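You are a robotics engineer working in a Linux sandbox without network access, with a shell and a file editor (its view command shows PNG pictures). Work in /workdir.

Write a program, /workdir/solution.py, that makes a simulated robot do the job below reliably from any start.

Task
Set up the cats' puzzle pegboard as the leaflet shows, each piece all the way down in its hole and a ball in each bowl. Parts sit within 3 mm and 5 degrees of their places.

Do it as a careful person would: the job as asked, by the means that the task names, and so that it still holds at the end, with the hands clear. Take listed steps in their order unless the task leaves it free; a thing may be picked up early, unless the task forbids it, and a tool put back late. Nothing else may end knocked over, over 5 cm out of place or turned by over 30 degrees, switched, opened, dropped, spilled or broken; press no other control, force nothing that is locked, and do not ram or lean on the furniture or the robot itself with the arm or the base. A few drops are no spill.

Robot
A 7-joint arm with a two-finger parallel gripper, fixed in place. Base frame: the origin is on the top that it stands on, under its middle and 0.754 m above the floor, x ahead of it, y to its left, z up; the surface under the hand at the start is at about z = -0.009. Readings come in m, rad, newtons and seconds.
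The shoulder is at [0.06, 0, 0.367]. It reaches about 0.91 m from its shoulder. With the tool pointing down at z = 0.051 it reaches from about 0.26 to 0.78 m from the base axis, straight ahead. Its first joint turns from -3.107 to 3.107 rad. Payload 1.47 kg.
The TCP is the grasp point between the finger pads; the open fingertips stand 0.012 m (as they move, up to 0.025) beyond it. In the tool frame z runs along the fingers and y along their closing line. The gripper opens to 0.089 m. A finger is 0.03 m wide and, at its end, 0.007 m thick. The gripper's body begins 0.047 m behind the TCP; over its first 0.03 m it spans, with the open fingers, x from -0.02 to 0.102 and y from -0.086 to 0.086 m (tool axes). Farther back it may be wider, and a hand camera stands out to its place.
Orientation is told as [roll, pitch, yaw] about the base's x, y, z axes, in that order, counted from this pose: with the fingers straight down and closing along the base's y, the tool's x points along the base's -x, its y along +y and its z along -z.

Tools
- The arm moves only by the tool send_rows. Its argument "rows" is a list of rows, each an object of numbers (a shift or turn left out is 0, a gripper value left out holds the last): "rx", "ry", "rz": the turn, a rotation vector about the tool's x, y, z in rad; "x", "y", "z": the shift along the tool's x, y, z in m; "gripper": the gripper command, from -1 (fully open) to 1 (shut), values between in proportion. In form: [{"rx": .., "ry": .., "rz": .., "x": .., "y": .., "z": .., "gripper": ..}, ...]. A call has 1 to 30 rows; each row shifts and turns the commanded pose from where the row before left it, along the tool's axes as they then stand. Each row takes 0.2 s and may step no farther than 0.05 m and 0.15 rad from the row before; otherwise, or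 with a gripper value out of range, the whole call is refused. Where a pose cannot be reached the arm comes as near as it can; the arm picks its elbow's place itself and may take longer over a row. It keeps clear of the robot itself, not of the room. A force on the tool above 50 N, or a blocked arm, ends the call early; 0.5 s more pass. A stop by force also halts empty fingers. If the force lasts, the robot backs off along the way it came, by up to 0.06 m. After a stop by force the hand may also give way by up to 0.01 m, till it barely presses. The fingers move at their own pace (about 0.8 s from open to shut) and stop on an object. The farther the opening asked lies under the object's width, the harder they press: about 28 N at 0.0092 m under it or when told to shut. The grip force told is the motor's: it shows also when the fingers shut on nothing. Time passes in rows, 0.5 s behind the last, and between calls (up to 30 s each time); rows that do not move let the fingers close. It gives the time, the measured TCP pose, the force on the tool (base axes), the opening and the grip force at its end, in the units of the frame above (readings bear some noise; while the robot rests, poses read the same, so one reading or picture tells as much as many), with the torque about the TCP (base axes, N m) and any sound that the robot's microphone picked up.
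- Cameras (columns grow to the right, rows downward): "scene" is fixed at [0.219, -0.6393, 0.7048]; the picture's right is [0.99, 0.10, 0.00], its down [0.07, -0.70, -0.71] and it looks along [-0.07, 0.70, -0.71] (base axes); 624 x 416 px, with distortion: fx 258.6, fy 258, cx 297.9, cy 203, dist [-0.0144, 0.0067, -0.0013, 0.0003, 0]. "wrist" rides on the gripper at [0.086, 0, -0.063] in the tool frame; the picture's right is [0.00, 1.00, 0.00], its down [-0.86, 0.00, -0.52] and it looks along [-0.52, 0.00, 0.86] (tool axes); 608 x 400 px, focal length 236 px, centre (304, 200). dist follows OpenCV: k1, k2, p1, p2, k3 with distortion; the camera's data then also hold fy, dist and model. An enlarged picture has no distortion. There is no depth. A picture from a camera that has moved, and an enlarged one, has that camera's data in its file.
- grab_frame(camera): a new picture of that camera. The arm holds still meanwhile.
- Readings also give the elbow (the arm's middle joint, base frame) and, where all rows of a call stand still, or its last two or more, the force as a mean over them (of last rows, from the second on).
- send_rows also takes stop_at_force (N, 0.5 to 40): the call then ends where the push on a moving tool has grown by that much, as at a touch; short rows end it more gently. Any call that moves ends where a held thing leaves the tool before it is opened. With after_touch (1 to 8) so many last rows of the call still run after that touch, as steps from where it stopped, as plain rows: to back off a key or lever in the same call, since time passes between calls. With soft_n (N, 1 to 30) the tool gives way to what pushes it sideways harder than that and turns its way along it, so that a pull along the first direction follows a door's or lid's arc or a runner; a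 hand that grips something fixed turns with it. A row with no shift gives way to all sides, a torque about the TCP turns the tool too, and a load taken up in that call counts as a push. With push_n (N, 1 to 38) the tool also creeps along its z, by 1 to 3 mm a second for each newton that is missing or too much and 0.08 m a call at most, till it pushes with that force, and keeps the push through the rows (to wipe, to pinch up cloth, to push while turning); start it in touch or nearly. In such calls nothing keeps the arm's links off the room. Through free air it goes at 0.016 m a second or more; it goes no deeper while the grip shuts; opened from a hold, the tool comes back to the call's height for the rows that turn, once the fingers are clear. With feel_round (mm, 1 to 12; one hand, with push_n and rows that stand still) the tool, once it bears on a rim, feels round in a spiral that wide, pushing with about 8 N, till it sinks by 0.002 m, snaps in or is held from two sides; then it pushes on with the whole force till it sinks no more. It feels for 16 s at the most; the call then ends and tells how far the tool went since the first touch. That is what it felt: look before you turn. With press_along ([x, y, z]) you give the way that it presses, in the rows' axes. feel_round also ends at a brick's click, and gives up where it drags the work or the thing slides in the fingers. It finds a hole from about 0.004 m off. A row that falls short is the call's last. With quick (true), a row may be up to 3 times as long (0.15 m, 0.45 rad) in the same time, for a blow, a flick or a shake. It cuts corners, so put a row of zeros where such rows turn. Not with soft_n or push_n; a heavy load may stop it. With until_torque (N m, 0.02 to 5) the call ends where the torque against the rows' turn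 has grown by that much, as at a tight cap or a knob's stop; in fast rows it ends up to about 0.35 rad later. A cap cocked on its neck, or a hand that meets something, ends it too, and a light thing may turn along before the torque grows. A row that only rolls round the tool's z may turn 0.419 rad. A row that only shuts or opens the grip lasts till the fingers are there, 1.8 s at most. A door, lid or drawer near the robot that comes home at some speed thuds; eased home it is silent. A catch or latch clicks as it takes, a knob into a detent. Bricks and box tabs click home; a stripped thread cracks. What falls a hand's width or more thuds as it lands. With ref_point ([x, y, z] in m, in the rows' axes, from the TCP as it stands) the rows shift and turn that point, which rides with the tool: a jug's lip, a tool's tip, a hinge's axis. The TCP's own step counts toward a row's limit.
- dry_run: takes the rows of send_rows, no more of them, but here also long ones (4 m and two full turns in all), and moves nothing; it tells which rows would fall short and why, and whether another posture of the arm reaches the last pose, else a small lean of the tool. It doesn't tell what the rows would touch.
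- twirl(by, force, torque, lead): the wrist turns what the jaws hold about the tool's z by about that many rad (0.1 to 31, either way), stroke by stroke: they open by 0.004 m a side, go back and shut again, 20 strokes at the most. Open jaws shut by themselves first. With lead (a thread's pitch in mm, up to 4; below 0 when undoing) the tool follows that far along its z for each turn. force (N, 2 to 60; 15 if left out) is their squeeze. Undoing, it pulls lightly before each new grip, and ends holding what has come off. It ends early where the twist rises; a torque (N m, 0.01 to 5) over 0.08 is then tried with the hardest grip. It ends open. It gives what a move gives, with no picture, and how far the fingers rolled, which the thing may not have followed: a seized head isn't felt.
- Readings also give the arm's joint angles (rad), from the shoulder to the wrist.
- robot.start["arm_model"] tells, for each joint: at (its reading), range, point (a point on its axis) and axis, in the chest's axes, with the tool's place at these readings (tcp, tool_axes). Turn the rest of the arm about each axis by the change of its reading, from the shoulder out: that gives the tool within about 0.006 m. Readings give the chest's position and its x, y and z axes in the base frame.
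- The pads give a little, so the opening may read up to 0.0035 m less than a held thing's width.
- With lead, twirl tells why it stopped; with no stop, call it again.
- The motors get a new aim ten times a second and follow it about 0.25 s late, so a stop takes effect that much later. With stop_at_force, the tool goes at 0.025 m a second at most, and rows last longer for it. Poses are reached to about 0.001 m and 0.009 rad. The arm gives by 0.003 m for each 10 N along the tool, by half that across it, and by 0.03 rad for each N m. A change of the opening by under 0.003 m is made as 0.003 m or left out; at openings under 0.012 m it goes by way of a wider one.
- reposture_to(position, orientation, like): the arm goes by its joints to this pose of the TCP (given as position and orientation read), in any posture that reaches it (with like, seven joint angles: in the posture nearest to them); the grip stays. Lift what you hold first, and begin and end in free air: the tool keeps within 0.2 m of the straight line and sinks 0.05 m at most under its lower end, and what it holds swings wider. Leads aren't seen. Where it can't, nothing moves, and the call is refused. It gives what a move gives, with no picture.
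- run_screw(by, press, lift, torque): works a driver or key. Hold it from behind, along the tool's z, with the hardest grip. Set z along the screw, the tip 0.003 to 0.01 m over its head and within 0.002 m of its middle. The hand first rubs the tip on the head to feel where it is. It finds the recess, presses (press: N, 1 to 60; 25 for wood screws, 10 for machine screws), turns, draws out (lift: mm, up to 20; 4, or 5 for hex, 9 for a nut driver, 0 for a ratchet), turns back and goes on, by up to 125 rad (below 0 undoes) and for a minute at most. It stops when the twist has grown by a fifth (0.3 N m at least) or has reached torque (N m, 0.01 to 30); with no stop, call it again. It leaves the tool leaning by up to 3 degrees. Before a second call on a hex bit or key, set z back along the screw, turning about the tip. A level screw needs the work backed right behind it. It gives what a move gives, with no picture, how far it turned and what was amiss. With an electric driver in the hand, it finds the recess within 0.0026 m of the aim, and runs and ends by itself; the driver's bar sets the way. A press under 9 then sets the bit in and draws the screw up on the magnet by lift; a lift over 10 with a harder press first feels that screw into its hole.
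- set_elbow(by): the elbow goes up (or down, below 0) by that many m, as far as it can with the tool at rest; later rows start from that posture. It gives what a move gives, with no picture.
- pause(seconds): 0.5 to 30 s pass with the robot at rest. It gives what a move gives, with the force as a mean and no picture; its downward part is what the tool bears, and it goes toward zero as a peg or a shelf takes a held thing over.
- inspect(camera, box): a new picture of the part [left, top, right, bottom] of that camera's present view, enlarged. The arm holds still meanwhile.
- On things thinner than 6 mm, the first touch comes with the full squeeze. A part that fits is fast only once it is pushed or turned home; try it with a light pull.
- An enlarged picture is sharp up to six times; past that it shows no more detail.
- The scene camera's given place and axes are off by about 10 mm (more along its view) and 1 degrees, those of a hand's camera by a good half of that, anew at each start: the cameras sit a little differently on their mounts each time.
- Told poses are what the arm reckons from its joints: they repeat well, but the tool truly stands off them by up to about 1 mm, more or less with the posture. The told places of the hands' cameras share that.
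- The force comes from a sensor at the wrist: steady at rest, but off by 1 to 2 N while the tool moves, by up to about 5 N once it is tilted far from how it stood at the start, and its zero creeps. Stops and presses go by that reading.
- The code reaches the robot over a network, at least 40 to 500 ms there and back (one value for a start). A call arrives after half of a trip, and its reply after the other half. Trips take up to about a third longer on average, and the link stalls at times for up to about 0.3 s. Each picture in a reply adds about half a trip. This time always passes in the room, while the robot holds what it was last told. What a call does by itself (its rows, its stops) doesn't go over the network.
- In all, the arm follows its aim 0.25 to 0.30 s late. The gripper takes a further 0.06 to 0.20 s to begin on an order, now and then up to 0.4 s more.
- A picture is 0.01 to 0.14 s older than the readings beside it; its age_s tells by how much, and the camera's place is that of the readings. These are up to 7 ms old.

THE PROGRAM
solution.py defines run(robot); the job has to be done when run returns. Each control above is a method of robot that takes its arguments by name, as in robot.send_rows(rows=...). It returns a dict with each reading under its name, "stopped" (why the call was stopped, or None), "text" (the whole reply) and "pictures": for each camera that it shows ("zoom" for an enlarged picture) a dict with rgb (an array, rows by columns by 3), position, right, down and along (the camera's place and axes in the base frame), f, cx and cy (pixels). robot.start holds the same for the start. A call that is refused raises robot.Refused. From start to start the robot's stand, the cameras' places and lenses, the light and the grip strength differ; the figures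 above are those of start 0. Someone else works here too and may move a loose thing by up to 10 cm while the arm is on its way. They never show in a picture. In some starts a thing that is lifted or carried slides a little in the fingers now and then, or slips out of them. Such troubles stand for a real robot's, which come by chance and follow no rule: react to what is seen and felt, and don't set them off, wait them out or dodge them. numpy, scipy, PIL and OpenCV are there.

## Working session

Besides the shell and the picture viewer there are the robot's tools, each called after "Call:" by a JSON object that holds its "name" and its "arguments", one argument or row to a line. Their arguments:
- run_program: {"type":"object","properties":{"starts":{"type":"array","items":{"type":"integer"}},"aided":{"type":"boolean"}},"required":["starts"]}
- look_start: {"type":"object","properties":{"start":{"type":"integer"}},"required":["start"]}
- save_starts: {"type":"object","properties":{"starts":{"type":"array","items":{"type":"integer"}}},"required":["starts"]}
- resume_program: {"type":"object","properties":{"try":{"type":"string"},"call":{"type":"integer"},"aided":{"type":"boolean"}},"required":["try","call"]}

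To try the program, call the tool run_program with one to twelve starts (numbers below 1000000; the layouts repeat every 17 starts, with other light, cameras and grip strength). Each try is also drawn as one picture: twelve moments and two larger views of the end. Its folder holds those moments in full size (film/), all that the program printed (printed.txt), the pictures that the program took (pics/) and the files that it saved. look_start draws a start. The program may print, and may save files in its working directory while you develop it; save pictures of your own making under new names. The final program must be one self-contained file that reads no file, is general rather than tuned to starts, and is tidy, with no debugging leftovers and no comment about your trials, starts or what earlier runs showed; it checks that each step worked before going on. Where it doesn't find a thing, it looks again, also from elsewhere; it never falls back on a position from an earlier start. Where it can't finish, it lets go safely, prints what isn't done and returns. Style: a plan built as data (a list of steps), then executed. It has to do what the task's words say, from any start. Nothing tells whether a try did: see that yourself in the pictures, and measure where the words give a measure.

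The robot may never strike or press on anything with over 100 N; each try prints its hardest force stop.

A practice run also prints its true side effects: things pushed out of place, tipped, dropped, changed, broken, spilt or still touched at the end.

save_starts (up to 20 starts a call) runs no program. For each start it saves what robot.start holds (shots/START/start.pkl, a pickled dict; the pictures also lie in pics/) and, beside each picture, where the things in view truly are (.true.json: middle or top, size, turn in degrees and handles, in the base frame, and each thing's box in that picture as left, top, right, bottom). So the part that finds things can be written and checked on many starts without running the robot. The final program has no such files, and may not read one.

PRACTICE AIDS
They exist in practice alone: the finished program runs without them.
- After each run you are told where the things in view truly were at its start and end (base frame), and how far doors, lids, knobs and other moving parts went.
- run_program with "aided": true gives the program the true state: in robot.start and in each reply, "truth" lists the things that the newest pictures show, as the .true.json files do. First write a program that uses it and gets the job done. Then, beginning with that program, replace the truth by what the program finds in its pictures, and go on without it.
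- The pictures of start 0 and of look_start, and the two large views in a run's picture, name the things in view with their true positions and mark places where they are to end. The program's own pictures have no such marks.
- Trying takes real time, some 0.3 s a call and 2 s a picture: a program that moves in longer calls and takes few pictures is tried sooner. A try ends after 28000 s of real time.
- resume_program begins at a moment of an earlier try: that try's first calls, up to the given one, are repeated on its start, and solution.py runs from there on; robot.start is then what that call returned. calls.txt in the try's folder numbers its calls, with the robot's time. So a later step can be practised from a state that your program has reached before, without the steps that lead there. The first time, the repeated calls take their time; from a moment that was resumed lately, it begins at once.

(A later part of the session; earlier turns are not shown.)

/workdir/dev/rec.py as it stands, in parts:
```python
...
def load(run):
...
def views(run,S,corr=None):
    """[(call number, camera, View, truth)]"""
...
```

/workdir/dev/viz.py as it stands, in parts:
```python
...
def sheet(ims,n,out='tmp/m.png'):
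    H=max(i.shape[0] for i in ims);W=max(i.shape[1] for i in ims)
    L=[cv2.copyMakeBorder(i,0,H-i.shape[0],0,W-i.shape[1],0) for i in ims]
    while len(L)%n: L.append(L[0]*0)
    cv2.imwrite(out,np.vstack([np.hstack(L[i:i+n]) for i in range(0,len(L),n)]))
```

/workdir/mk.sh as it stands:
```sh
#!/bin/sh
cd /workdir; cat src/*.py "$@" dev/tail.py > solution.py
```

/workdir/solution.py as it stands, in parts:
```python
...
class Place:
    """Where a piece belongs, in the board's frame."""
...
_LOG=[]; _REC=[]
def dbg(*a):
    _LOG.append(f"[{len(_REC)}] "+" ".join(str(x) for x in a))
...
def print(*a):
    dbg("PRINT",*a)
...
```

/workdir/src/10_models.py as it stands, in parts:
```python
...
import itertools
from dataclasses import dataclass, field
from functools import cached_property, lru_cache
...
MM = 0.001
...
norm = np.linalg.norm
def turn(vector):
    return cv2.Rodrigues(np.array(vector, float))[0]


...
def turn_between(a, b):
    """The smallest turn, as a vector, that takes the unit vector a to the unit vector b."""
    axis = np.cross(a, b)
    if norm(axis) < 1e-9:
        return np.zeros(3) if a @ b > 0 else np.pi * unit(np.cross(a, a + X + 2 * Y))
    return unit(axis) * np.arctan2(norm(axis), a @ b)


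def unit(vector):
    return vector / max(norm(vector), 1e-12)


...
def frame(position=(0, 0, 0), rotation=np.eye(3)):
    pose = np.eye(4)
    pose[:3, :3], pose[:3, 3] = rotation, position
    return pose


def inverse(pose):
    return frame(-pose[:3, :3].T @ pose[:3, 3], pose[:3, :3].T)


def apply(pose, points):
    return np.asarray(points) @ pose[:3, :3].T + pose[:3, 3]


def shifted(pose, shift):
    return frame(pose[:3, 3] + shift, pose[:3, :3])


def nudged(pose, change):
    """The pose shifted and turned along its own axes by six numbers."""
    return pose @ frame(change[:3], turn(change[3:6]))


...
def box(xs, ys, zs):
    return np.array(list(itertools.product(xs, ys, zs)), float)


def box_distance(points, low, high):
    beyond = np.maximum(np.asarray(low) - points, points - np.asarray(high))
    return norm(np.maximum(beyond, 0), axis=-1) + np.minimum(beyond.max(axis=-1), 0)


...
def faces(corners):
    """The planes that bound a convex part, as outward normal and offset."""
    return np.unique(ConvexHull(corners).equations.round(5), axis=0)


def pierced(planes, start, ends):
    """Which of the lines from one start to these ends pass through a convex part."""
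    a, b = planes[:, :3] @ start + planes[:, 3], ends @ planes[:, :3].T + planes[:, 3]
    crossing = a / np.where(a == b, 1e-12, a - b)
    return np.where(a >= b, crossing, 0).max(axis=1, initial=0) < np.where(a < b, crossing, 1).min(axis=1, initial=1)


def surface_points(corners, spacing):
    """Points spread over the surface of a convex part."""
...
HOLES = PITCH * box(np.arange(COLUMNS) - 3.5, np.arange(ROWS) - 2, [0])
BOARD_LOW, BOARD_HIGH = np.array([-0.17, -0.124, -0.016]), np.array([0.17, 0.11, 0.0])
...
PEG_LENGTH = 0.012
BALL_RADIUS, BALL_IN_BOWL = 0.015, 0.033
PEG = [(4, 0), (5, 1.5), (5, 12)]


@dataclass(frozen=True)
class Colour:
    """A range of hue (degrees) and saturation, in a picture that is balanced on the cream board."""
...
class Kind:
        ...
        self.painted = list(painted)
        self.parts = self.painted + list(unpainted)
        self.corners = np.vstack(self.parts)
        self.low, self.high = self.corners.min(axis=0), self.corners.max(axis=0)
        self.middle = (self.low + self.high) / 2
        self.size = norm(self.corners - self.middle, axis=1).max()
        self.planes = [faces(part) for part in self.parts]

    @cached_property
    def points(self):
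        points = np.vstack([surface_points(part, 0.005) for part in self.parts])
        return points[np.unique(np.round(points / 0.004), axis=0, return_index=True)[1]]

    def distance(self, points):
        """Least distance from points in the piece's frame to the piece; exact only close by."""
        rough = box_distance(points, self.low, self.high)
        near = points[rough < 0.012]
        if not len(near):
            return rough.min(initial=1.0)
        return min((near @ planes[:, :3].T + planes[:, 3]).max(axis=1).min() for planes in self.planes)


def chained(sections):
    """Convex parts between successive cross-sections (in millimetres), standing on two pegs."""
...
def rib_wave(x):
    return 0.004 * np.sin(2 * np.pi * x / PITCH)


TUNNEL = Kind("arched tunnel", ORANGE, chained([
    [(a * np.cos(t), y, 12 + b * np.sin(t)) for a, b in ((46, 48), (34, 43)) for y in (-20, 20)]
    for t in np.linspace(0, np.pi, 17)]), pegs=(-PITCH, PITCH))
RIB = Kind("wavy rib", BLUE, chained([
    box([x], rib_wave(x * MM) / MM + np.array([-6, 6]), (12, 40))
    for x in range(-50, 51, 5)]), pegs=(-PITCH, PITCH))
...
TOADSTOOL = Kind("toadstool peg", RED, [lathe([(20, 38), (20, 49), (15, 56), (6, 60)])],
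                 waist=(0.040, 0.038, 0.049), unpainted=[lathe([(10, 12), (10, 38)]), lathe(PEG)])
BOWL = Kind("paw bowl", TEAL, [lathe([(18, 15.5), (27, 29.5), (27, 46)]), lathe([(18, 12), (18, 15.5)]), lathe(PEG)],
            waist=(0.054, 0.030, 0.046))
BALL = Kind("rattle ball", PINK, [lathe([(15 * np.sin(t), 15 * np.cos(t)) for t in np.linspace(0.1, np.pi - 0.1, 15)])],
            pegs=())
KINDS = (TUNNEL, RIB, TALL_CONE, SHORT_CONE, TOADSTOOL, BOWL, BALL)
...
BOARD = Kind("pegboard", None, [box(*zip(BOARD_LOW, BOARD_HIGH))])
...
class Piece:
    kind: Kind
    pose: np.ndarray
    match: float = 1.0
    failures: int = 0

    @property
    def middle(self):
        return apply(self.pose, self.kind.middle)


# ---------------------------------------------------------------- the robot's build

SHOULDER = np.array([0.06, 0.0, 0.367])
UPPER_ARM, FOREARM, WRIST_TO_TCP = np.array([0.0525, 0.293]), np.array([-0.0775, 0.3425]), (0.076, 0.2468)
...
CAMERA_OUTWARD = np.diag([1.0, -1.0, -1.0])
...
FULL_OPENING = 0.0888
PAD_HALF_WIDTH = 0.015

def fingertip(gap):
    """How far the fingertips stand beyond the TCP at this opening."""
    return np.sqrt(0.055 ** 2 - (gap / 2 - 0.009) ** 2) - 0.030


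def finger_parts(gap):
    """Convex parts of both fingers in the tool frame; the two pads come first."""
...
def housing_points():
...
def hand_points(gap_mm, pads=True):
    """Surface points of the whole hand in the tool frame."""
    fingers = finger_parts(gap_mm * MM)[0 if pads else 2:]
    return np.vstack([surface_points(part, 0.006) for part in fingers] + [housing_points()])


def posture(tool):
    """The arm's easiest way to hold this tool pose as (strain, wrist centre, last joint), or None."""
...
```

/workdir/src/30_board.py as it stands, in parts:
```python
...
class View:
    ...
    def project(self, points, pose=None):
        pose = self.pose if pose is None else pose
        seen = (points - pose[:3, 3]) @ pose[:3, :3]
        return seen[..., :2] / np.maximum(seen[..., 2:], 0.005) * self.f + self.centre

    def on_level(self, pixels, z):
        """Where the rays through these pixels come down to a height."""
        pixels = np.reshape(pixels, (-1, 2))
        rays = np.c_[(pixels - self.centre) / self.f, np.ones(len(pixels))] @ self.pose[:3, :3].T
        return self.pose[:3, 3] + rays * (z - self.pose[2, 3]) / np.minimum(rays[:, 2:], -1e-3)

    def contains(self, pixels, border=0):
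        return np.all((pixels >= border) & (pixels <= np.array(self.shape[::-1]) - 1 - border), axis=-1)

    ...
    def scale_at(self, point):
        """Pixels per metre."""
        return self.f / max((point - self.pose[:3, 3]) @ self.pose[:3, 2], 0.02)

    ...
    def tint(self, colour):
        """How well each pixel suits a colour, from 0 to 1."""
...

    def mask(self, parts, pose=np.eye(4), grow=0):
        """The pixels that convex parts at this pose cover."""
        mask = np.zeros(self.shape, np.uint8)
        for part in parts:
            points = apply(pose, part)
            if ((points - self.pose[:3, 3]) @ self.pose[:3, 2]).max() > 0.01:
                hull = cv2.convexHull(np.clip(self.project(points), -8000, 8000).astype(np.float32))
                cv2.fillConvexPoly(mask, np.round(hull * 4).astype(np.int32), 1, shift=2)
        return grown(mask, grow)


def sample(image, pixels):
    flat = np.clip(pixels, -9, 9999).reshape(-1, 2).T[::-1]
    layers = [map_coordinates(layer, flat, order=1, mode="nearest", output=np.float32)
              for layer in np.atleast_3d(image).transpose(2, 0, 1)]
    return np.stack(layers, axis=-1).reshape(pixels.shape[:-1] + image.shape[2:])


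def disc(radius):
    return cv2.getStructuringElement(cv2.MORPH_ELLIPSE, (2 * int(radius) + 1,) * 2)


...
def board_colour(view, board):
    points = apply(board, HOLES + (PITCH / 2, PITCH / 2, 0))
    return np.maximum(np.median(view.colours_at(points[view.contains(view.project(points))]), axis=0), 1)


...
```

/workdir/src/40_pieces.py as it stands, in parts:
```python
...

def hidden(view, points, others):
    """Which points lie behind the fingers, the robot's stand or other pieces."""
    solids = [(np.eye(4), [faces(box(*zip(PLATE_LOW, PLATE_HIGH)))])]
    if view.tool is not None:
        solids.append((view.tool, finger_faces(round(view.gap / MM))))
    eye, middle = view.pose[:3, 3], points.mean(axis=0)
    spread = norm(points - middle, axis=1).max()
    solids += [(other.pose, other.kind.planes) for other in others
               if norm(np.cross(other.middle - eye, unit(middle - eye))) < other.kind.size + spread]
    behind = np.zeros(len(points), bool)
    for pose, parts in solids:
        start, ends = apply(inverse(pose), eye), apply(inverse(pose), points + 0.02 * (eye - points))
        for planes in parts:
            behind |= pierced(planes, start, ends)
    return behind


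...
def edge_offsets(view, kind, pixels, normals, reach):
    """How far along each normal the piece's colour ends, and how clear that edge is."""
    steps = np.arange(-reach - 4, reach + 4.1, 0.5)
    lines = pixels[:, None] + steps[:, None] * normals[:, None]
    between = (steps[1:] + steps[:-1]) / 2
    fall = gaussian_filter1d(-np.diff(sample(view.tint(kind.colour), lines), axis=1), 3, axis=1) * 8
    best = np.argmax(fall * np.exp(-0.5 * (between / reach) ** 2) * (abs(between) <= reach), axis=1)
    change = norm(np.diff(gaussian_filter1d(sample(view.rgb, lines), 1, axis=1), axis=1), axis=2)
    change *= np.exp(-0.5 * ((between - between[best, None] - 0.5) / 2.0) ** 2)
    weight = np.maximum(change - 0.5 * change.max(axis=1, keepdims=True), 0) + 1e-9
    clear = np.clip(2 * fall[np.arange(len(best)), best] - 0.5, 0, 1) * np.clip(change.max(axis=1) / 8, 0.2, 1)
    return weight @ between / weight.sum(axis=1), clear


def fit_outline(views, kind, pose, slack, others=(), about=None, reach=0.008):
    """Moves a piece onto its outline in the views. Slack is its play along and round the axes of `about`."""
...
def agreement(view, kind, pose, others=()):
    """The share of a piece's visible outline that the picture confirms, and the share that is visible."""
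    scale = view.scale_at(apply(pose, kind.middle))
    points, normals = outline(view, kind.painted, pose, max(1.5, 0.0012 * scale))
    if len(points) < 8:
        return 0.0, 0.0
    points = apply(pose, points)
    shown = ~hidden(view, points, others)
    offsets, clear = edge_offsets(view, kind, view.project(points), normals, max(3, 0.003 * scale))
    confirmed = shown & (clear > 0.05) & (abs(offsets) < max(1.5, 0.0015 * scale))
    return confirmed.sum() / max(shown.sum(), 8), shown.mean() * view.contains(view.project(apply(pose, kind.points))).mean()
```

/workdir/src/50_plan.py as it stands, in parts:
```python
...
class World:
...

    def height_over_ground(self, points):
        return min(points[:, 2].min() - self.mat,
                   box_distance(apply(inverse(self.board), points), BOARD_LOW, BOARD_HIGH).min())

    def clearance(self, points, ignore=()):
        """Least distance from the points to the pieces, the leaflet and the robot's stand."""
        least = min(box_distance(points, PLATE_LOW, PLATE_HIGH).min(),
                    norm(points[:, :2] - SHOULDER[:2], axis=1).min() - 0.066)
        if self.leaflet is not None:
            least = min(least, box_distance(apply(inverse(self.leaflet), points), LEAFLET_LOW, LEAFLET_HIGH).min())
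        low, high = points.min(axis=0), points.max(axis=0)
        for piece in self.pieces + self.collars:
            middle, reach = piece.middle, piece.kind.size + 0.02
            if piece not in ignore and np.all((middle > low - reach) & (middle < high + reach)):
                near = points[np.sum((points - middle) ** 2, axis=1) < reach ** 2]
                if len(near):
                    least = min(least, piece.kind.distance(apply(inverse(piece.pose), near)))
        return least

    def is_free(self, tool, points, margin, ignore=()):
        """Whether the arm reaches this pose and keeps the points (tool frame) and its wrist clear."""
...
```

```bash
cd /workdir && python - <<'E'
p='src/10_models.py'; s=open(p).read()
s=s.replace('''PEG = [(4, 0), (5, 1.5), (5, 12)]
''','''PEG = [(4, 0), (5, 1.5), (5, 12)]
# The leaflet's frame is that of the board in its plan view.
PRINT_SCALE = 0.399
LEAFLET_LOW, LEAFLET_HIGH = (-0.345, -0.08, -0.3), (0.093, 0.243, 0.006)
''')
s=s.replace("PAD_HALF_WIDTH = 0.015","PAD_HALF_WIDTH, PAD_LENGTH = 0.015, 0.036")
s=s.replace('''    match: float = 1.0
    failures: int = 0

    @property
    def middle(self):
        return apply(self.pose, self.kind.middle)
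''','''    failures: int = 0

    @property
    def middle(self):
        return apply(self.pose, self.kind.middle)

    @property
    def is_upright(self):
        return self.pose[2, 2] > 0.995
''')
s=s.replace('''    def distance(self, points):
        """Least''','''    @cached_property
    def rests(self):
        """The different poses in which the piece can lie on level ground."""
        volumes = [ConvexHull(part).volume for part in self.parts]
        weight = np.average([part.mean(axis=0) for part in self.parts], axis=0, weights=volumes)
        hull, rests = faces(self.corners), []
        for plane in hull[np.argsort(-hull @ np.r_[weight, 1])]:
            down = plane[:3]
            stable = (hull @ np.r_[weight - (plane @ np.r_[weight, 1]) * down, 1]).max() < 0.0003
            if stable and all(abs(down[2] + rest[2, 2]) > 0.15 for rest in rests):
                rests.append(frame(-plane[3] * Z, turn(turn_between(unit(down), -Z))))
        return rests

    def distance(self, points):
        """Least''')
open(p,'w').write(s)
E
cat >> src/40_pieces.py <<'E'
def cover(view, kind, pose, others=()):
    """The share of a piece's visible body that has its colour, and the share that is visible."""
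    points = apply(pose, kind.core)
    pixels = view.project(points)
    shown = view.contains(pixels) & ~hidden(view, points, others)
    return sample(view.filled(kind.colour), pixels[shown]).sum() / max(shown.sum(), 1), shown.mean()


def best_overlap(view, kind, evidence, pixel, poses):
    """Slides a piece, lying in each of these poses, over the evidence near a pixel; gives the best poses first."""
    found = []
    for pose in poses:
        middle = apply(pose, kind.middle)
        aim = view.on_level(pixel, middle[2])[0]
        mask = view.mask(kind.painted, shifted(pose, aim - middle))
        x, y, width, height = cv2.boundingRect(mask.astype(np.uint8))
        if width * height > 12:
            rim = int(kind.size * view.scale_at(aim)) + 2
            around = np.pad(evidence, rim)[y:y + height + 2 * rim, x:x + width + 2 * rim]
            scores = cv2.matchTemplate(around, np.float32(mask[y:y + height, x:x + width]), cv2.TM_CCORR)
            _, score, _, corner = cv2.minMaxLoc(scores)
            found.append((score, shifted(pose, view.on_level(pixel + corner - rim, middle[2])[0] - middle)))
    return [pose for _, pose in sorted(found, key=lambda each: -each[0])]


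def find_piece(view, kind, world):
    """A piece of this kind that the picture shows and the world does not hold yet, or None."""
    evidence = 2 * view.filled(kind.colour) - 1
    for other in world.pieces:
        covered = view.mask(other.kind.painted, other.pose, grow=2 if other.kind is kind else 0)
        evidence[covered] = 0 if other.kind is kind else np.maximum(evidence[covered], -0.3)
    evidence[view.mask(finger_parts(view.gap), view.tool, grow=2)] = 0
    _, _, stats, middles = cv2.connectedComponentsWithStats(np.uint8(evidence > 0))
    for area, pixel in sorted(zip(stats[1:, 4], middles[1:]), key=lambda blob: -blob[0])[:12]:
        spot = view.on_level(pixel, world.mat + 0.02)[0]
        relative_area = area / (kind.size * view.scale_at(spot)) ** 2
        if not 0.15 < relative_area < 20 or not world.is_open_table(spot, view.pose[:3, 3]):
            continue
        ground = world.ground_under(spot)
        on_board = ground > world.mat
        upright = frame(Z * (BALL_RADIUS + MM * (not on_board) if kind is BALL else -PEG_LENGTH * on_board))
        best = (0.6, None)
        for rests, yaws in (([upright], 36 if kind.is_long else 1), (kind.rests if kind.pegs else [], 24)):
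            poses = [frame(ground * Z, turn(2 * np.pi * k / yaws * Z)) @ rest for rest in rests for k in range(yaws)]
            for pose in best_overlap(view, kind, evidence, pixel, poses)[:3] if best[0] < 0.75 else []:
                for slack in ((0.01, 0.01, 0, 0, 0, 0.2 * (yaws > 1)), (0.01, 0.01, 0.01, 0.2, 0.2, 0.2)):
                    if best[0] < 0.75:
                        pose = fit_outline([view], kind, pose, slack, world.solids())
                        match, shown = agreement(view, kind, pose, world.solids())
                        match *= min(1, cover(view, kind, pose, world.solids())[0] / 0.8) * (0.85 if slack[2] else 1)
                        if shown > 0.4 and match > best[0]:
                            best = (match, pose)
        if best[1] is not None:
            dbg("found", kind.name, round(best[0], 2), (inverse(world.board) @ best[1])[:3, 3].round(4), best[1][2, :3].round(2))  #DBG
            return Piece(kind, best[1])
    return None


E
python - <<'E'
p='/workdir/src/30_board.py'; s=open(p).read()
s=s.replace('''    def mask(self, parts''','''    def filled(self, colour):
        """The patches of a colour, with the glints and shadows inside them closed."""
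        patches = cv2.morphologyEx(np.uint8(self.tint(colour) > 0.5), cv2.MORPH_CLOSE, disc(2))
        contours = cv2.findContours(patches, cv2.RETR_EXTERNAL, cv2.CHAIN_APPROX_SIMPLE)[0]
        return cv2.drawContours(patches, contours, -1, 1, -1).astype(np.float32)

    def mask(self, parts''')
open(p,'w').write(s)
p='/workdir/src/10_models.py'; s=open(p).read()
s=s.replace('''    @cached_property
    def rests''','''    @cached_property
    def core(self):
        """Points well inside the painted parts."""
        return np.vstack([0.7 * surface_points(part, 0.008) + 0.3 * part.mean(axis=0) for part in self.painted])

    @cached_property
    def rests''')
open(p,'w').write(s)
p='/workdir/src/50_plan.py'; s=open(p).read()
s=s.replace('''    def height_over_ground''','''    def solids(self, but=None):
        return [piece for piece in self.pieces if piece is not but] + self.collars + [Piece(BOARD, self.board)]

    def ground_under(self, point):
        on_board = box_distance(apply(inverse(self.board), point)[:2], BOARD_LOW[:2], BOARD_HIGH[:2]) < 0
        return self.board[2, 3] if on_board else self.mat

    def is_open_table(self, point, eye):
        """Whether a point lies near the board and is not a drawing on the leaflet as seen from the eye."""
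        eye, ends = apply(inverse(self.leaflet), eye), apply(inverse(self.leaflet), [point])
        return norm(point - self.board[:3, 3]) < 0.7 and not pierced(faces(box(*zip(LEAFLET_LOW, LEAFLET_HIGH))), eye, ends)[0]

    def height_over_ground''')
s=s.replace('''        if self.leaflet is not None:
            least =''','''        if self.leaflet is None:
            least = min(least, points[:, 2].min() - self.mat - ABOVE_ALL)
        else:
            least =''')
s=s.replace('''@dataclass
class World''','''ABOVE_ALL = 0.27


@dataclass
class World''')
open(p,'w').write(s)
E
./mk.sh dev/e5.py
cat > dev/kit.py <<'E'
def kit(S):
    return [(S.RIB,.28,.1),(S.RIB,-.28,.1),(S.TUNNEL,.28,.035)]+[(S.TALL_CONE,x,-.037) for x in(.22,.28,.34)]+[(S.SHORT_CONE,x,-.1) for x in(.22,.28,.34)]+[(S.BOWL,-.228,.03),(S.BOWL,-.304,-.015),(S.BOWL,-.38,.03),(S.TOADSTOOL,-.225,-.045)]+[(S.BALL,x,-.105) for x in(-.255,-.317,-.379)]
def leaflet(S,board): return board@S.frame((.1261,.2543,.039),S.turn(1.0675*S.X))
E
cat > tmp/t8.py <<'E'
import sys,time; sys.path[:0]=['.','dev']
import solution as S, rec, viz, kit, numpy as np, cv2
np.set_printoptions(suppress=True,linewidth=200,precision=3)
for k in S.KINDS[:-1]: print(k.name,[r[2].round(3).tolist() for r in k.rests])
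for s in (0,2,4,7,16):
    V,board,start=rec.views(f'runs/008_start{s}',S)
    white=S.board_colour(V[0][2],board)/S.CREAM
    for i in (0,9,10,11,12):
        v=V[i][2]; v.white=white; w=S.World(board,kit.leaflet(S,board)); t=time.time(); out=''
        for k in S.KINDS:
            while (p:=S.find_piece(v,k,w)) is not None:
                w.pieces.append(p); q=(S.inverse(board)@p.pose)
                e=min(np.hypot(q[0,3]-x,q[1,3]-y) for kk,x,y in kit.kit(S) if kk is k)
                out+=' %s%.0f%s/%s'%(k.name[:2],e*1000,'' if p.is_upright else '!',S._LOG[-1].split()[4][1:])
        print(s,i,round(time.time()-t,1),out)
E
python tmp/t8.py
```

```text
arched tunnel [[0.0, -1.0, 0.0, 0.02], [0.102, 0.0, -0.995, 0.06], [0.0, 0.6, 0.8, 0.002], [0.0, 0.0, 1.0, -0.0]]
wavy rib [[0.0, -1.0, 0.0, 0.01], [-0.0, -0.0, -1.0, 0.04], [0.0, 0.0, 1.0, -0.0], [0.903, 0.0, 0.43, 0.04]]
tall cone [[0.987, -0.097, -0.13, 0.016], [-0.0, -0.0, -1.0, 0.068], [0.0, 0.0, 1.0, 0.0]]
short cone [[0.904, -0.274, -0.329, 0.02], [0.098, -0.995, 0.0, 0.011], [-0.0, -0.0, -1.0, 0.044], [0.0, 0.0, 1.0, 0.0]]
toadstool peg [[-0.0, -0.0, -1.0, 0.06], [0.29, -0.957, -0.0, 0.02], [0.237, -0.78, -0.579, 0.045], [0.929, 0.092, 0.357, 0.005], [0.0, 0.0, 1.0, -0.0]]
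paw bowl [[-0.0, -0.0, -1.0, 0.046], [0.886, -0.087, 0.456, 0.01], [-0.414, -0.504, 0.758, 0.003], [-0.995, 0.098, 0.0, 0.027], [0.0, 0.0, 1.0, -0.0]]
0 0 2.8  ar14!/.67 wa0/.89 wa0/.83 ta6!/.76 ta2/.79 ta1/.84 sh3/.76 sh0/.75 sh15!/.76 to0/.0 pa1/.83 pa4!/.78 ra0/.97 ra0/.92 ra0/.0
0 9 1.8  wa2/.92 to2/.0 pa2/.93 pa2/.98 pa2/.99 ra2/.0 ra2/.0 ra2/.0
0 10 0.8  wa1/.87 to2/.0 pa1/.93 pa1/.0 pa1/.9 ra2/.0 ra2/.99 ra2/.97
0 11 0.4  ar2/.96 wa2/.93 ta2/.0 ta2/.96 ta2/.98 sh1/.88 sh1/.96 sh1/.85
0 12 1.8  ar2/.98 wa2/.89 ta1/.99 ta1/.0 ta1/.0 sh1/.94 sh1/.96 sh1/.88
2 0 1.8  ar1/.84 wa0/.93 ta8!/.64 ta0/.86 sh1/.79 sh1/.76 sh1/.76 to0/.0 pa2/.9 pa2/.9 pa8/.76 ra1/.96
2 9 1.4  ar869!/.6 wa0/.91 to1/.0 pa6/.84 pa0/.96 pa0/.99 ra0/.97 ra1/.0 ra0/.0
2 10 1.4  wa0/.89 to1/.0 pa1/.93 pa0/.0 pa0/.91 ra0/.0 ra1/.99 ra1/.0
2 11 1.2  ar1/.97 wa1/.93 ta1/.96 ta1/.0 ta0/.0 sh0/.85 sh0/.84 sh0/.92
2 12 1.7  ar1/.98 wa1/.86 ta1/.0 ta1/.0 ta1/.0 sh1/.89 sh0/.87 sh0/.92
4 0 0.7  ta1/.84 ta0/.93 sh1/.85 sh1/.92 to0/.0 pa2/.88 ra0/.93 ra1/.84
4 9 1.6  wa1/.93 to1/.0 pa2/.82 pa2/.0 pa1/.0 ra1/.0 ra1/.91 ra1/.93
4 10 0.6  wa0/.79 to1/.0 pa1/.92 pa0/.0 pa0/.96 ra1/.0 ra1/.0 ra1/.99
4 11 2.1  ar1/.97 wa1/.91 ta1/.93 ta1/.98 ta0/.0 sh1/.92 sh0/.96 sh1/.88
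4 12 0.4  ar1/.98 wa1/.89 ta1/.0 ta1/.0 ta1/.0 sh1/.94 sh1/.94 sh0/.98
7 0 1.9  wa0/.95 ta0/.0 sh1/.79 to1/.0 pa3/.86 ra0/.94
7 9 1.6  wa1/.92 to1/.0 pa1/.83 pa1/.0 pa1/.0 ra1/.98 ra1/.97 ra1/.91
7 10 1.3  wa0/.84 to1/.0 pa1/.94 pa0/.0 pa0/.95 ra1/.0 ra1/.99 ra0/.99
7 11 2.3  ar1/.98 ar385!/.7 wa1/.94 ta1/.0 ta1/.96 ta1/.0 sh0/.88 sh0/.94 sh1/.98
7 12 7.4  ar1/.98 ar382!/.75 wa0/.85 ta1/.99 ta0/.99 ta0/.0 sh0/.92 sh0/.92 sh1/.95
16 0 2.0  wa1/.99 ta0/.85 ta0/.93 sh1/.8 sh1/.85 sh1/.9 to1/.0 pa2/.96 ra1/.94 ra1/.93
16 9 1.1  wa1/.91 to2/.0 pa6/.79 pa2/.0 pa1/.0 ra2/.97 ra2/.96 ra2/.95
16 10 0.7  wa1/.8 to2/.0 pa2/.86 pa1/.0 pa1/.91 ra2/.0 ra2/.0 ra1/.0
16 11 1.6  ar2/.96 wa2/.92 ta1/.0 ta1/.91 ta1/.0 sh1/.84 sh1/.9 sh1/.92
16 12 0.5  ar2/.97 wa2/.89 ta1/.0 ta1/.0 ta1/.0 sh1/.97 sh1/.91 sh1/.97
```

```bash
cd /workdir && cat > tmp/t9.py <<'E'
import sys,time; sys.path[:0]=['.','dev']
import solution as S, rec, viz, kit, numpy as np, cv2
ims=[]
for s,i,k,xy in ((2,9,S.BOWL,(-.38,.03)),(16,9,S.BOWL,(-.38,.03)),(0,0,S.BOWL,(-.304,-.015)),(7,12,S.TUNNEL,None)):
    V,board,start=rec.views(f'runs/008_start{s}',S)
    v=V[i][2]; v.white=S.board_colour(V[0][2],board)/S.CREAM
    h,sa=v.hue_and_saturation
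    L=[v.rgb[...,::-1],np.uint8(np.dstack([v.tint(k.colour)*255]*3)),cv2.cvtColor(np.uint8(np.dstack([h/2,np.minimum(sa*400,255),sa*0+255])),cv2.COLOR_HSV2BGR)]
    if xy:
        u=v.project(S.apply(board,(*xy,.015))).astype(int); u=np.maximum(u,45); L=[cv2.resize(l[u[1]-45:u[1]+45,u[0]-45:u[0]+45],None,fx=3,fy=3,interpolation=cv2.INTER_CUBIC) for l in L]
    else: L=[cv2.resize(l,(270,180),interpolation=cv2.INTER_AREA) for l in L]
    ims+=L
viz.sheet(ims,6)
E
python tmp/t9.py
```

```text
(no output)
```

View /workdir/tmp/m.png

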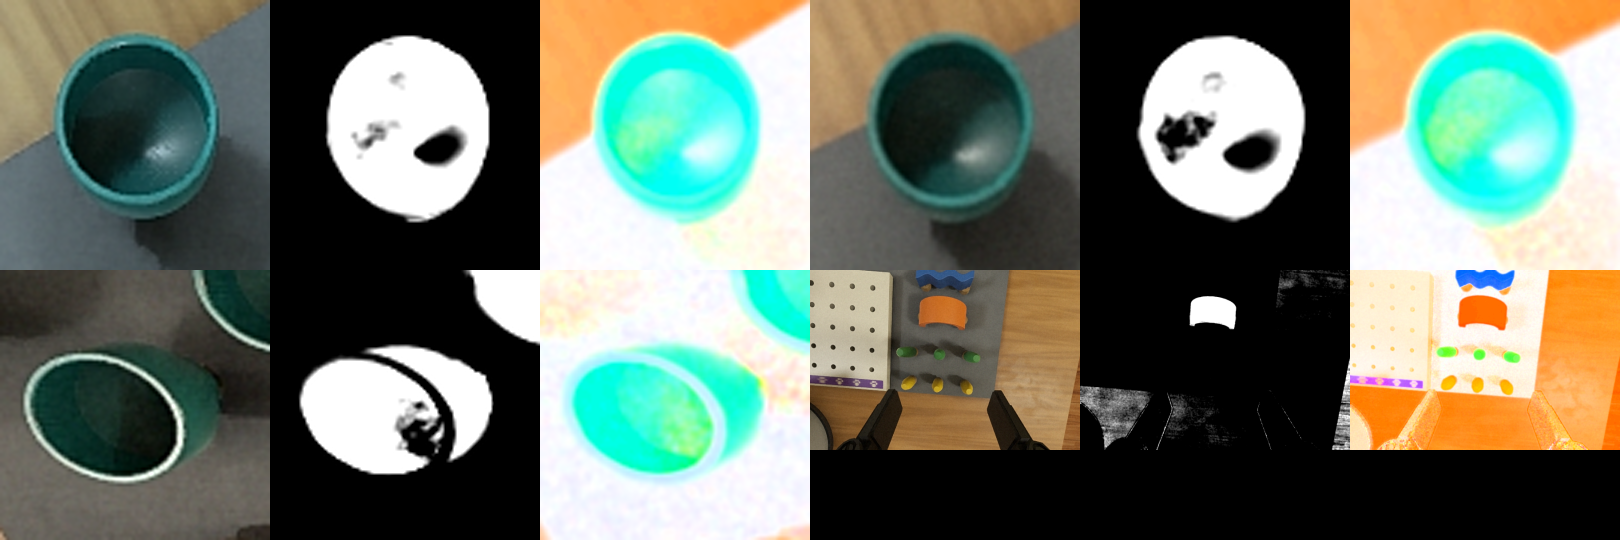

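```bash
cd /workdir && python - <<'E'
p='/workdir/src/40_pieces.py'; s=open(p).read()
s=s.replace("between[best, None] - 0.5) / 2.0)","between[best, None] - 0.8) / 2.2)")
a=s.index("def find_piece")
s=s[:a]+'''def quality(view, kind, pose, others):
    """How sure it is that such a piece lies there, from 0 to 1."""
    match, shown = agreement(view, kind, pose, others)
    return match * min(1, cover(view, kind, pose, others)[0] / 0.8) * min(1, shown / 0.6)


def explain_patch(view, kind, world, evidence, pixel):
    """The pose that best explains a patch of a piece's colour, with its quality. Standing is tried first."""
    ground = world.ground_under(view.on_level(pixel, world.mat + 0.03)[0])
    on_board, others = ground > world.mat, world.solids()
    standing = frame(Z * (BALL_RADIUS + MM * (not on_board) if kind is BALL else -PEG_LENGTH * on_board))
    fits = [(0.0, standing)]
    for rests, yaws in (([standing], 36 if kind.is_long else 1), (kind.rests if kind.pegs else [], 24)):
        if max(fit[0] for fit in fits) < 0.7:
            poses = [frame(ground * Z, turn(2 * np.pi * k / yaws * Z)) @ rest for rest in rests for k in range(yaws)]
            for pose in best_overlap(view, kind, evidence, pixel, poses)[:4]:
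                pose = fit_outline([view], kind, pose, (0.01, 0.01, 0, 0, 0, 0.2 * (yaws > 1)), others)
                fits.append((quality(view, kind, pose, others), pose))
    best = max(fits, key=lambda fit: fit[0])
    if 0.2 < best[0] < 0.65:
        pose = fit_outline([view], kind, best[1], ANY_WAY, others)
        fits.append((0.8 * quality(view, kind, pose, others), pose))
    return max(fits, key=lambda fit: fit[0])


def find_piece(view, kind, world):
    """A piece of this kind that the picture shows and the world does not hold yet, or None."""
    evidence = 2 * view.filled(kind.colour) - 1
    for other in world.pieces:
        covered = view.mask(other.kind.painted, other.pose, grow=2 if other.kind is kind else 0)
        evidence[covered] = 0 if other.kind is kind else np.maximum(evidence[covered], -0.3)
    evidence[view.mask(finger_parts(view.gap), view.tool, grow=2)] = 0
    _, _, stats, middles = cv2.connectedComponentsWithStats(np.uint8(evidence > 0))
    patches = []
    for area, pixel in zip(stats[1:, 4], middles[1:]):
        spot = view.on_level(pixel, world.mat + 0.02)[0]
        if 0.15 < area / (kind.size * view.scale_at(spot)) ** 2 < 12 and world.is_open_table(spot, view.pose[:3, 3]):
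            patches.append(pixel)
    best = (0.6, None)
    for pixel in sorted(patches, key=lambda pixel: norm(pixel - view.centre))[:6]:
        if best[0] < 0.8:
            best = max(best, explain_patch(view, kind, world, evidence, pixel), key=lambda fit: fit[0])
    if best[1] is not None: dbg("found", kind.name, round(best[0], 2), (inverse(world.board) @ best[1])[:3, 3].round(4), best[1][2, :3].round(2))  #DBG
    return None if best[1] is None else Piece(kind, best[1])


'''
s=s.replace('''def hidden(''','''ANY_WAY = (0.01, 0.01, 0.01, 0.2, 0.2, 0.2)


def hidden(''')
s=s.replace("(clear > 0.05)","(clear > 0.15)")
open(p,'w').write(s)
E
cat > src/55_grasp.py <<'E'
# ---------------------------------------------------------------- grasps

@dataclass(eq=False)
class Grasp:
    """A way to hold a piece: the tool's pose in the piece's frame and the width between the pads."""
    tool: np.ndarray
    width: float
    cost: float


def between_pads(tip, points):
    """Which points lie between the pads, whose ends have their middle at the pose `tip`."""
    x, _, z = apply(inverse(tip), points).T
    return (abs(x) < PAD_HALF_WIDTH) & (z < 0) & (z > -PAD_LENGTH)


def round_hold(kind, tip):
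    """The pads' pose, their distance and the grasp's weakness on a round piece; None where it would not hold."""
    width, low, high = kind.waist
    band = np.outer(np.arange(low + MM / 2, high, MM), Z)
    held = np.mean([between_pads(tip, band + aside * X).sum() for aside in (-2 * MM, 2 * MM)])
    aside = abs(apply(inverse(tip), band.mean(axis=0))[0])
    return (tip, width, 1.5 * max(1 - held / min(len(band), 18), 0) + 20 * aside) if held >= 4 else None


def tunnel_hold(kind, tip):
    angles = np.linspace(0, np.pi, 135)
    arch = np.c_[0.04 * np.cos(angles), 0 * angles, PEG_LENGTH + 0.0455 * np.sin(angles)]
    held = arch[between_pads(nudged(tip, (0, 0, -0.004, 0, 0, 0)), arch) & between_pads(tip, arch)]
    return (tip, 2 * kind.high[1], max(1 - len(held) / 30, 0) + 20 * abs(held[:, 0].mean())) if len(held) > 15 else None


def rib_hold(kind, tip):
    """A wavy rib twists until it is narrowest between the pads, so the hand takes that twist beforehand."""
    side = box(np.arange(-0.05, 0.0505, MM), [0], np.arange(0.015, 0.038, 2 * MM))
    held = side[between_pads(tip, side)]
    if len(held) < 120:
        return None
    x = np.unique(held[:, 0])
    twists = np.arange(-0.5, 0.5, 0.01)
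    across = np.outer(np.cos(twists), rib_wave(x)) - np.outer(np.sin(twists), x - tip[0, 3])
    widths = np.ptp(across, axis=1) + 0.012 * np.cos(twists)
    best = 10 + np.argmin(widths[10:-10])
    lever = (min(widths[best - 10], widths[best + 10]) - widths[best]) / 0.1
    twist = turn(twists[best] * Z)
    tip = frame(tip[:3, 3] + twist @ Y * (across[best].max() + across[best].min()) / 2, twist @ tip[:3, :3])
    weakness = max(1 - len(held) / 300, 0) + 20 * abs(held[:, 0].mean()) + 100 * max(0.005 - lever, 0)
    return (tip, widths[best], weakness) if lever > 0.001 else None


@lru_cache(maxsize=None)
def grasps(kind):
    """The grasps of a kind of piece, best first. All close across the piece's y; they lean and sit differently."""
    if kind is BALL:
        return [Grasp(frame((aside, 0, fingertip(2 * BALL_RADIUS) - depth), CAMERA_OUTWARD), 2 * BALL_RADIUS, cost)
                for aside, depth, cost in ((0, 0.008, 0), (0.005, 0.006, 0.4), (-0.005, 0.006, 0.4),
                                           (0.009, 0.004, 1.0), (-0.009, 0.004, 1.0))]
    hold, best_level = {TUNNEL: (tunnel_hold, 0.036), RIB: (rib_hold, 0.016), TOADSTOOL: (round_hold, 0.028),
                        BOWL: (round_hold, 0.024)}.get(kind, (round_hold, 0.016))
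    found = []
    for lean in np.radians(np.arange(-60, 61, 10)):
        for x, level in itertools.product(np.arange(-0.048, 0.049, 0.004), np.arange(0.008, 0.049, 0.004)):
            tip = frame((x, 0, level + PAD_HALF_WIDTH * abs(np.sin(lean))), turn(lean * Y) @ CAMERA_OUTWARD)
            held = hold(kind, tip)
            if held:
                tip, width, weakness = held
                tool = tip @ frame(-fingertip(width) * Z)
                if kind.distance(apply(tool, housing_points())) > 0.006:
                    cost = weakness + 1.3 * lean ** 2 + 15 * abs(level - best_level) + 1.5 * (level < 0.014)
                    found.append(Grasp(tool, width, cost))
    return sorted(found, key=lambda grasp: grasp.cost)


def alike_poses(kind, pose):
    """Poses in which a piece looks the same as in this one."""
    if kind.is_long:
        return [pose, pose @ frame(rotation=turn(np.pi * Z))]
    outward = np.arctan2(pose[1, 3], pose[0, 3] - SHOULDER[0])
    spins = [turn(k * np.pi / 12 * Z) for k in range(24)]
    if kind is BALL:
        return [frame(pose[:3, 3], turn(outward * Z) @ spin @ turn(lean * Y))
                for spin in spins for lean in (0, 0.3, -0.3, 0.55, -0.55, 0.75, -0.75, 0.9, -0.9)]
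    x, y, _ = pose[:3, :3].T @ (turn(outward * Z) @ X if abs(pose[2, 2]) > 0.995 else Z)
    return [pose @ frame(rotation=turn(np.arctan2(y, x) * Z) @ spin) for spin in spins]


@dataclass
class Stand:
    """Where the hand takes or leaves a piece, how wide it opens there, and from where it comes."""
    tool: np.ndarray
    opening: float
    above: np.ndarray
    cost: float


def way_out(world, tool, points, ignore):
    """A pose clear above the pieces that the hand reaches from this one in a straight line, or None."""
    rise = max(world.mat + 0.085 - apply(tool, points)[:, 2].min(), 0.02)
    back = -tool[:3, 2]
    for direction in (unit(back + Z), back, Z):
        shift = direction * rise / max(direction[2], 0.4)
        if all(world.is_free(shifted(tool, share * shift), points, 0.0015, ignore) for share in (0.12, 0.25, 0.45, 0.7, 1)):
            return shifted(tool, shift)
    return None


def best_stand(world, piece, grasp, plays, refused):
    """The easiest stand for a grasp on a piece, with the widest of these plays that fits; or None."""
    options = []
    for pose in alike_poses(piece.kind, piece.pose):
        tool = pose @ grasp.tool
        held = posture(tool) if tool[2, 2] < -0.45 and abs(tool[2, 1]) < 0.3 else None
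        if held and not any(norm((tool - other)[:3] * (1, 1, 1, 10)) < 0.15 for other in refused):
            options.append((held[0] + (1 + tool[2, 2]) * (3 if piece.kind is BALL else 0.5), tool))
    shut, best = hand_points(round(grasp.width / MM)), None
    for strain, tool in sorted(options, key=lambda option: option[0]):
        if best and strain >= best.cost:
            break
        if not world.is_free(tool, shut, 0.002, [piece]):
            continue
        for play in plays:
            opening = min(grasp.width + 2 * play, FULL_OPENING)
            points = hand_points(round(opening / MM))
            room = world.clearance(apply(tool, points), [piece])
            cost = strain + 80 * max(0.009 - room, 0) + 40 * (plays[0] - play)
            if room > 0.002 and (not best or cost < best.cost):
                above = way_out(world, tool, points, [piece] if play < 0.004 else [])
                if above is not None:
                    best = Stand(tool, opening, above, cost)
    return best


def release_pose(kind, seat, grasp):
    """Where a piece is let go: on its seat, or as near as the fingers' ends allow."""
    lowest = apply(grasp.tool, finger_parts(grasp.width)[0])[:, 2].min()
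    rim = BOWL.high[2] - BALL_IN_BOWL if kind is BALL else PEG_LENGTH
    return shifted(seat, max(rim + 0.0025 - lowest, 0) * Z)


@dataclass
class Transfer:
    piece: Piece
    grasp: Grasp
    pick: Stand
    drop: Stand

    @property
    def cost(self):
        return self.grasp.cost + self.pick.cost + self.drop.cost + self.piece.failures


PICK_PLAYS, DROP_PLAYS = (0.008, 0.005, 0.003), (0.004, 0.0025)


def best_transfer(world, pieces, seat, refused):
    """The easiest way to bring one of these pieces to a seat in a single grasp, or None."""
    kind, best = pieces[0].kind, None
    for grasp in grasps(kind):
        if best and grasp.cost + 0.5 * (best.cost - best.grasp.cost) > best.cost:
            break
        for piece in pieces:
            pick = best_stand(world, piece, grasp, PICK_PLAYS, refused)
            if pick and (not best or grasp.cost + pick.cost + piece.failures < best.cost):
                drop = best_stand(world.without(piece), Piece(kind, release_pose(kind, seat, grasp)), grasp, DROP_PLAYS, refused)
                if drop and (not best or Transfer(piece, grasp, pick, drop).cost < best.cost):
                    best = Transfer(piece, grasp, pick, drop)
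    return best


E
python - <<'E'
p='/workdir/src/50_plan.py'; s=open(p).read()
s=s.replace('''    def solids(self, but=None):
        return [piece for piece in self.pieces if piece is not but] + self.collars''','''    def without(self, piece):
        return replace(self, pieces=[other for other in self.pieces if other is not piece])

    def solids(self):
        return self.pieces + self.collars''')
open(p,'w').write(s)
p='/workdir/src/10_models.py'; s=open(p).read()
s=s.replace("import dataclass, field","import dataclass, field, replace")
open(p,'w').write(s)
E
./mk.sh
cat >> dev/kit.py <<'E'
import json,glob,numpy as np
def board(S,n):
    T=[t for f in glob.glob(f'/workdir/shots/{n}/**/*.true.json',recursive=True) for t in (lambda j:j if isinstance(j,list) else j['things'])(json.load(open(f)))]
    t=[t for t in T if 'pegboard' in t['name']][0]
    b=[t for t in T if 'ball' in t['name'] or 'bowl' in t['name']][0]
    for a in (0,180):
        p=S.frame((*t['centre'][:2],t['foot_top_z'][1]),S.turn(np.radians(b['yaw']+a)*S.Z))@S.frame((0,.007,0))
        if S.apply(S.inverse(p),b['centre'])[0]<0: return p
def places(S):
    L=[(S.TUNNEL,6,0,0),(S.RIB,1,0,0),(S.RIB,3,2,1),(S.TALL_CONE,5,4,0),(S.TALL_CONE,6,3,0),(S.TALL_CONE,7,4,0),(S.SHORT_CONE,4,3,0),(S.SHORT_CONE,5,2,0),(S.SHORT_CONE,7,2,0),(S.TOADSTOOL,2,2,0)]+[(k,c,r,0) for k in (S.BOWL,S.BALL) for c,r in ((0,2),(0,4),(2,4))]
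    return [S.Place(k,S.frame(S.HOLES[c*5+r]+((S.BALL_IN_BOWL if k is S.BALL else 0)-.012)*S.Z,S.turn(y*np.pi/2*S.Z))) for k,c,r,y in L]
def world(S,n):
    b=board(S,n); w=S.World(b,leaflet(S,b))
    for k,x,y in kit(S):
        p=S.Piece(k,b@S.frame((x,y,-.016 if k is not S.BALL else 0.0005))); w.pieces.append(p)
        w.collars+=[S.Piece(S.COLLAR,p.pose@S.frame(u*S.X)) for u in k.pegs]
    return w
E
cat > dev/simplan.py <<'E'
import os; os.environ['OPENBLAS_NUM_THREADS']='1'
import sys,time; sys.path[:0]=['.','dev']
import solution as S, kit, numpy as np
t=time.time(); print([len(S.grasps(k)) for k in S.KINDS],time.time()-t)
for n in map(int,sys.argv[1:]):
    w=kit.world(S,n); loose=list(w.pieces); out=''; T=time.time()
    for pl in kit.places(S):
        t=time.time(); seat=w.board@pl.pose
        tr=S.best_transfer(w,[p for p in loose if p.kind is pl.kind],seat,[])
        if tr is None: out+=f' {pl.kind.name[:3]}:NONE({time.time()-t:.0f}s)'; continue
        lean=np.degrees(np.arccos(-tr.pick.tool[2,2]*.999999))
        if tr.cost>.5: out+=f' {pl.kind.name[:3]}:{tr.grasp.cost:.1f}+{tr.pick.cost:.1f}+{tr.drop.cost:.1f}@{lean:.0f}({time.time()-t:.0f}s)'
        loose.remove(tr.piece); tr.piece.pose=seat
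    print(n,f'{time.time()-T:.0f}s',out,flush=True)
E
(python dev/simplan.py 0 1 2 3 4 5 6 7 8 > tmp/a.txt 2>&1 & python dev/simplan.py 9 10 11 12 13 14 15 16 > tmp/b.txt 2>&1; wait; cat tmp/a.txt tmp/b.txt)
```

```text
Traceback (most recent call last):
  File "/workdir/dev/simplan.py", line 3, in <module>
    import solution as S, kit, numpy as np
  File "/workdir/solution.py", line 1212, in <module>
    _run=run
         ^^^
NameError: name 'run' is not defined
Traceback (most recent call last):
  File "/workdir/dev/simplan.py", line 3, in <module>
    import solution as S, kit, numpy as np
  File "/workdir/solution.py", line 1212, in <module>
    _run=run
         ^^^
NameError: name 'run' is not defined
```

```bash
cd /workdir && wc -l src/*.py; ./mk.sh dev/e5.py; (timeout 500 python dev/simplan.py 0 1 2 3 4 5 6 7 8 > tmp/a.txt 2>&1 & timeout 500 python dev/simplan.py 9 10 11 12 13 14 15 16 > tmp/b.txt 2>&1; wait; cat tmp/a.txt tmp/b.txt)
```

```text
  325 src/10_models.py
   99 src/20_arm.py
  191 src/30_board.py
  171 src/40_pieces.py
  103 src/45_leaflet.py
  127 src/50_plan.py
  169 src/55_grasp.py
 1185 total
[2123, 1272, 581, 389, 922, 891, 5] 2.8574042320251465
Traceback (most recent call last):
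  File "/workdir/dev/simplan.py", line 6, in <module>
    w=kit.world(S,n); loose=list(w.pieces); out=''; T=time.time()
  File "/workdir/dev/kit.py", line 16, in world
    b=board(S,n); w=S.World(b,leaflet(S,b))
  File "/workdir/dev/kit.py", line 7, in board
    t=[t for t in T if 'pegboard' in t['name']][0]
      ~~~~~~~~~~~~~~~~~~~~~~~~~~~~~~~~~~~~~~~~~^^^
IndexError: list index out of range
[2123, 1272, 581, 389, 922, 891, 5] 2.9135921001434326
Traceback (most recent call last):
  File "/workdir/dev/simplan.py", line 6, in <module>
    w=kit.world(S,n); loose=list(w.pieces); out=''; T=time.time()
  File "/workdir/dev/kit.py", line 16, in world
    b=board(S,n); w=S.World(b,leaflet(S,b))
  File "/workdir/dev/kit.py", line 7, in board
    t=[t for t in T if 'pegboard' in t['name']][0]
      ~~~~~~~~~~~~~~~~~~~~~~~~~~~~~~~~~~~~~~~~~^^^
IndexError: list index out of range
```

```bash
cd /workdir && find shots/0 pics -type f | head; f=$(find . -name '*.true.json' | head -1); echo $f; python -c "
import json,sys
j=json.load(open('$f')); print(type(j)); print(str(j)[:700])"; grep -l pegboard -r --include=*.json . | head -5
```

```text
shots/0/start.pkl
shots/0/pics/000_wrist.true.json
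shots/0/pics/000_scene.png
shots/0/pics/000_wrist.json
shots/0/pics/000_scene.json
shots/0/pics/000_scene.true.json
shots/0/pics/000_wrist.png
./shots/3/pics/000_wrist.true.json
<class 'dict'>
{'time_s': 0.0, 'things': [{'name': 'wavy rib', 'centre': [0.383, 0.281, 0.021], 'size': [0.1, 0.02, 0.04], 'yaw': -91.0, 'tilt': 0, 'foot_top_z': [0.001, 0.041], 'box': [468, 58, 560, 76]}, {'name': 'wavy rib', 'centre': [0.376, -0.279, 0.021], 'size': [0.1, 0.02, 0.04], 'yaw': -91.0, 'tilt': 0, 'foot_top_z': [0.001, 0.041], 'box': [56, 53, 146, 71]}, {'name': 'short cone', 'centre': [0.177, -0.216, 0.023], 'size': [0.022, 0.022, 0.044], 'yaw': -91.0, 'tilt': 0, 'foot_top_z': [0.001, 0.045]}, {'name': 'short cone', 'centre': [0.176, -0.276, 0.023], 'size': [0.022, 0.022, 0.044], 'yaw': -91.0, 'tilt': 0, 'foot_top_z': [0.001, 0.045]}, {'name': 'short cone', 'centre': [0.175, -0.336, 0.023], 
```

```bash
cd /workdir && python - <<'E'
s=open('dev/kit.py').read()
a=s.index("    t=[t for t in T if 'pegboard'"); b=s.index("def places")
s=s[:a]+'''    T=list({str(t['centre']):t for t in T}.values()); A=[];B=[]
    for k in S.KINDS:
        m=[x+1j*y for kk,x,y in kit(S) if kk is k]; o=[t for t in T if t['name']==k.name]
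        if len(m)==len(o): A.append(np.mean(m)); B.append(np.mean([t['centre'][0]+1j*t['centre'][1] for t in o]))
    z=[t['foot_top_z'][0] for t in T if 'cone' in t['name'] or 'bowl' in t['name']][0]
    A=np.array(A);B=np.array(B); a=np.angle(np.sum((B-B.mean())*np.conj(A-A.mean()))); c=B.mean()-A.mean()*np.exp(1j*a)
    return S.frame((c.real,c.imag,z+.016),S.turn(a*S.Z))
'''+s[b:]
open('dev/kit.py','w').write(s)
E
(timeout 500 python dev/simplan.py 0 1 2 3 4 5 6 7 8 > tmp/a.txt 2>&1 & timeout 500 python dev/simplan.py 9 10 11 12 13 14 15 16 > tmp/b.txt 2>&1; wait; cat tmp/a.txt tmp/b.txt)
```

```text
[2123, 1272, 581, 389, 922, 891, 5] 2.7589991092681885
0 27s  arc:0.9+0.1+0.6@30(23s)
1 7s  wav:0.5+0.2+0.1@20(0s) paw:0.7+0.3+0.1@40(2s) rat:0.0+0.1+0.5@17(0s) rat:0.4+0.4+0.5@32(1s)
2 18s  arc:0.5+0.1+0.5@30(12s) sho:0.6+0.0+0.0@10(2s)
3 16s  arc:0.3+0.0+0.4@10(7s) wav:0.5+0.4+0.0@10(5s)
4 7s  wav:0.5+0.1+0.1@20(0s) sho:0.9+0.0+0.0@20(1s) paw:0.8+0.5+0.1@40(2s) rat:0.0+0.1+0.5@0(1s) rat:0.0+0.1+0.5@17(0s) rat:0.4+0.7+0.5@32(1s)
5 7s  sho:0.4+0.1+0.0@0(1s) rat:0.0+0.0+0.5@0(1s) rat:0.0+0.1+0.5@17(0s)
6 5s 
7 17s  wav:0.9+0.1+0.5@20(13s) rat:0.0+0.1+0.5@0(0s)
8 8s  wav:0.5+0.0+0.1@20(0s) sho:0.6+0.0+0.0@10(1s) paw:0.7+0.3+0.1@40(2s) rat:0.0+0.1+0.5@17(0s) rat:0.4+0.4+0.5@32(1s)
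[2123, 1272, 581, 389, 922, 891, 5] 2.8119499683380127
9 5s 
10 27s  wav:1.7+0.2+0.4@30(23s) rat:0.0+0.0+0.5@0(0s)
11 7s  wav:0.5+0.1+0.1@20(0s) sho:0.6+0.1+0.0@10(1s) paw:0.7+0.4+0.1@40(2s) rat:0.0+0.1+0.5@17(0s) rat:0.4+0.6+0.5@32(1s)
12 35s  arc:1.5+0.1+0.3@30(29s) wav:0.1+0.0+0.5@10(2s)
13 5s  paw:0.4+0.2+0.1@30(1s) rat:0.0+0.1+0.5@17(1s) rat:0.0+0.2+0.5@17(0s)
14 18s  arc:0.8+0.0+0.2@10(14s)
15 23s  arc:0.9+0.1+0.3@30(19s)
16 6s  wav:0.5+0.1+0.1@20(0s) paw:0.7+0.2+0.1@40(2s) rat:0.0+0.1+0.5@17(0s) rat:0.4+0.4+0.5@17(1s)
```

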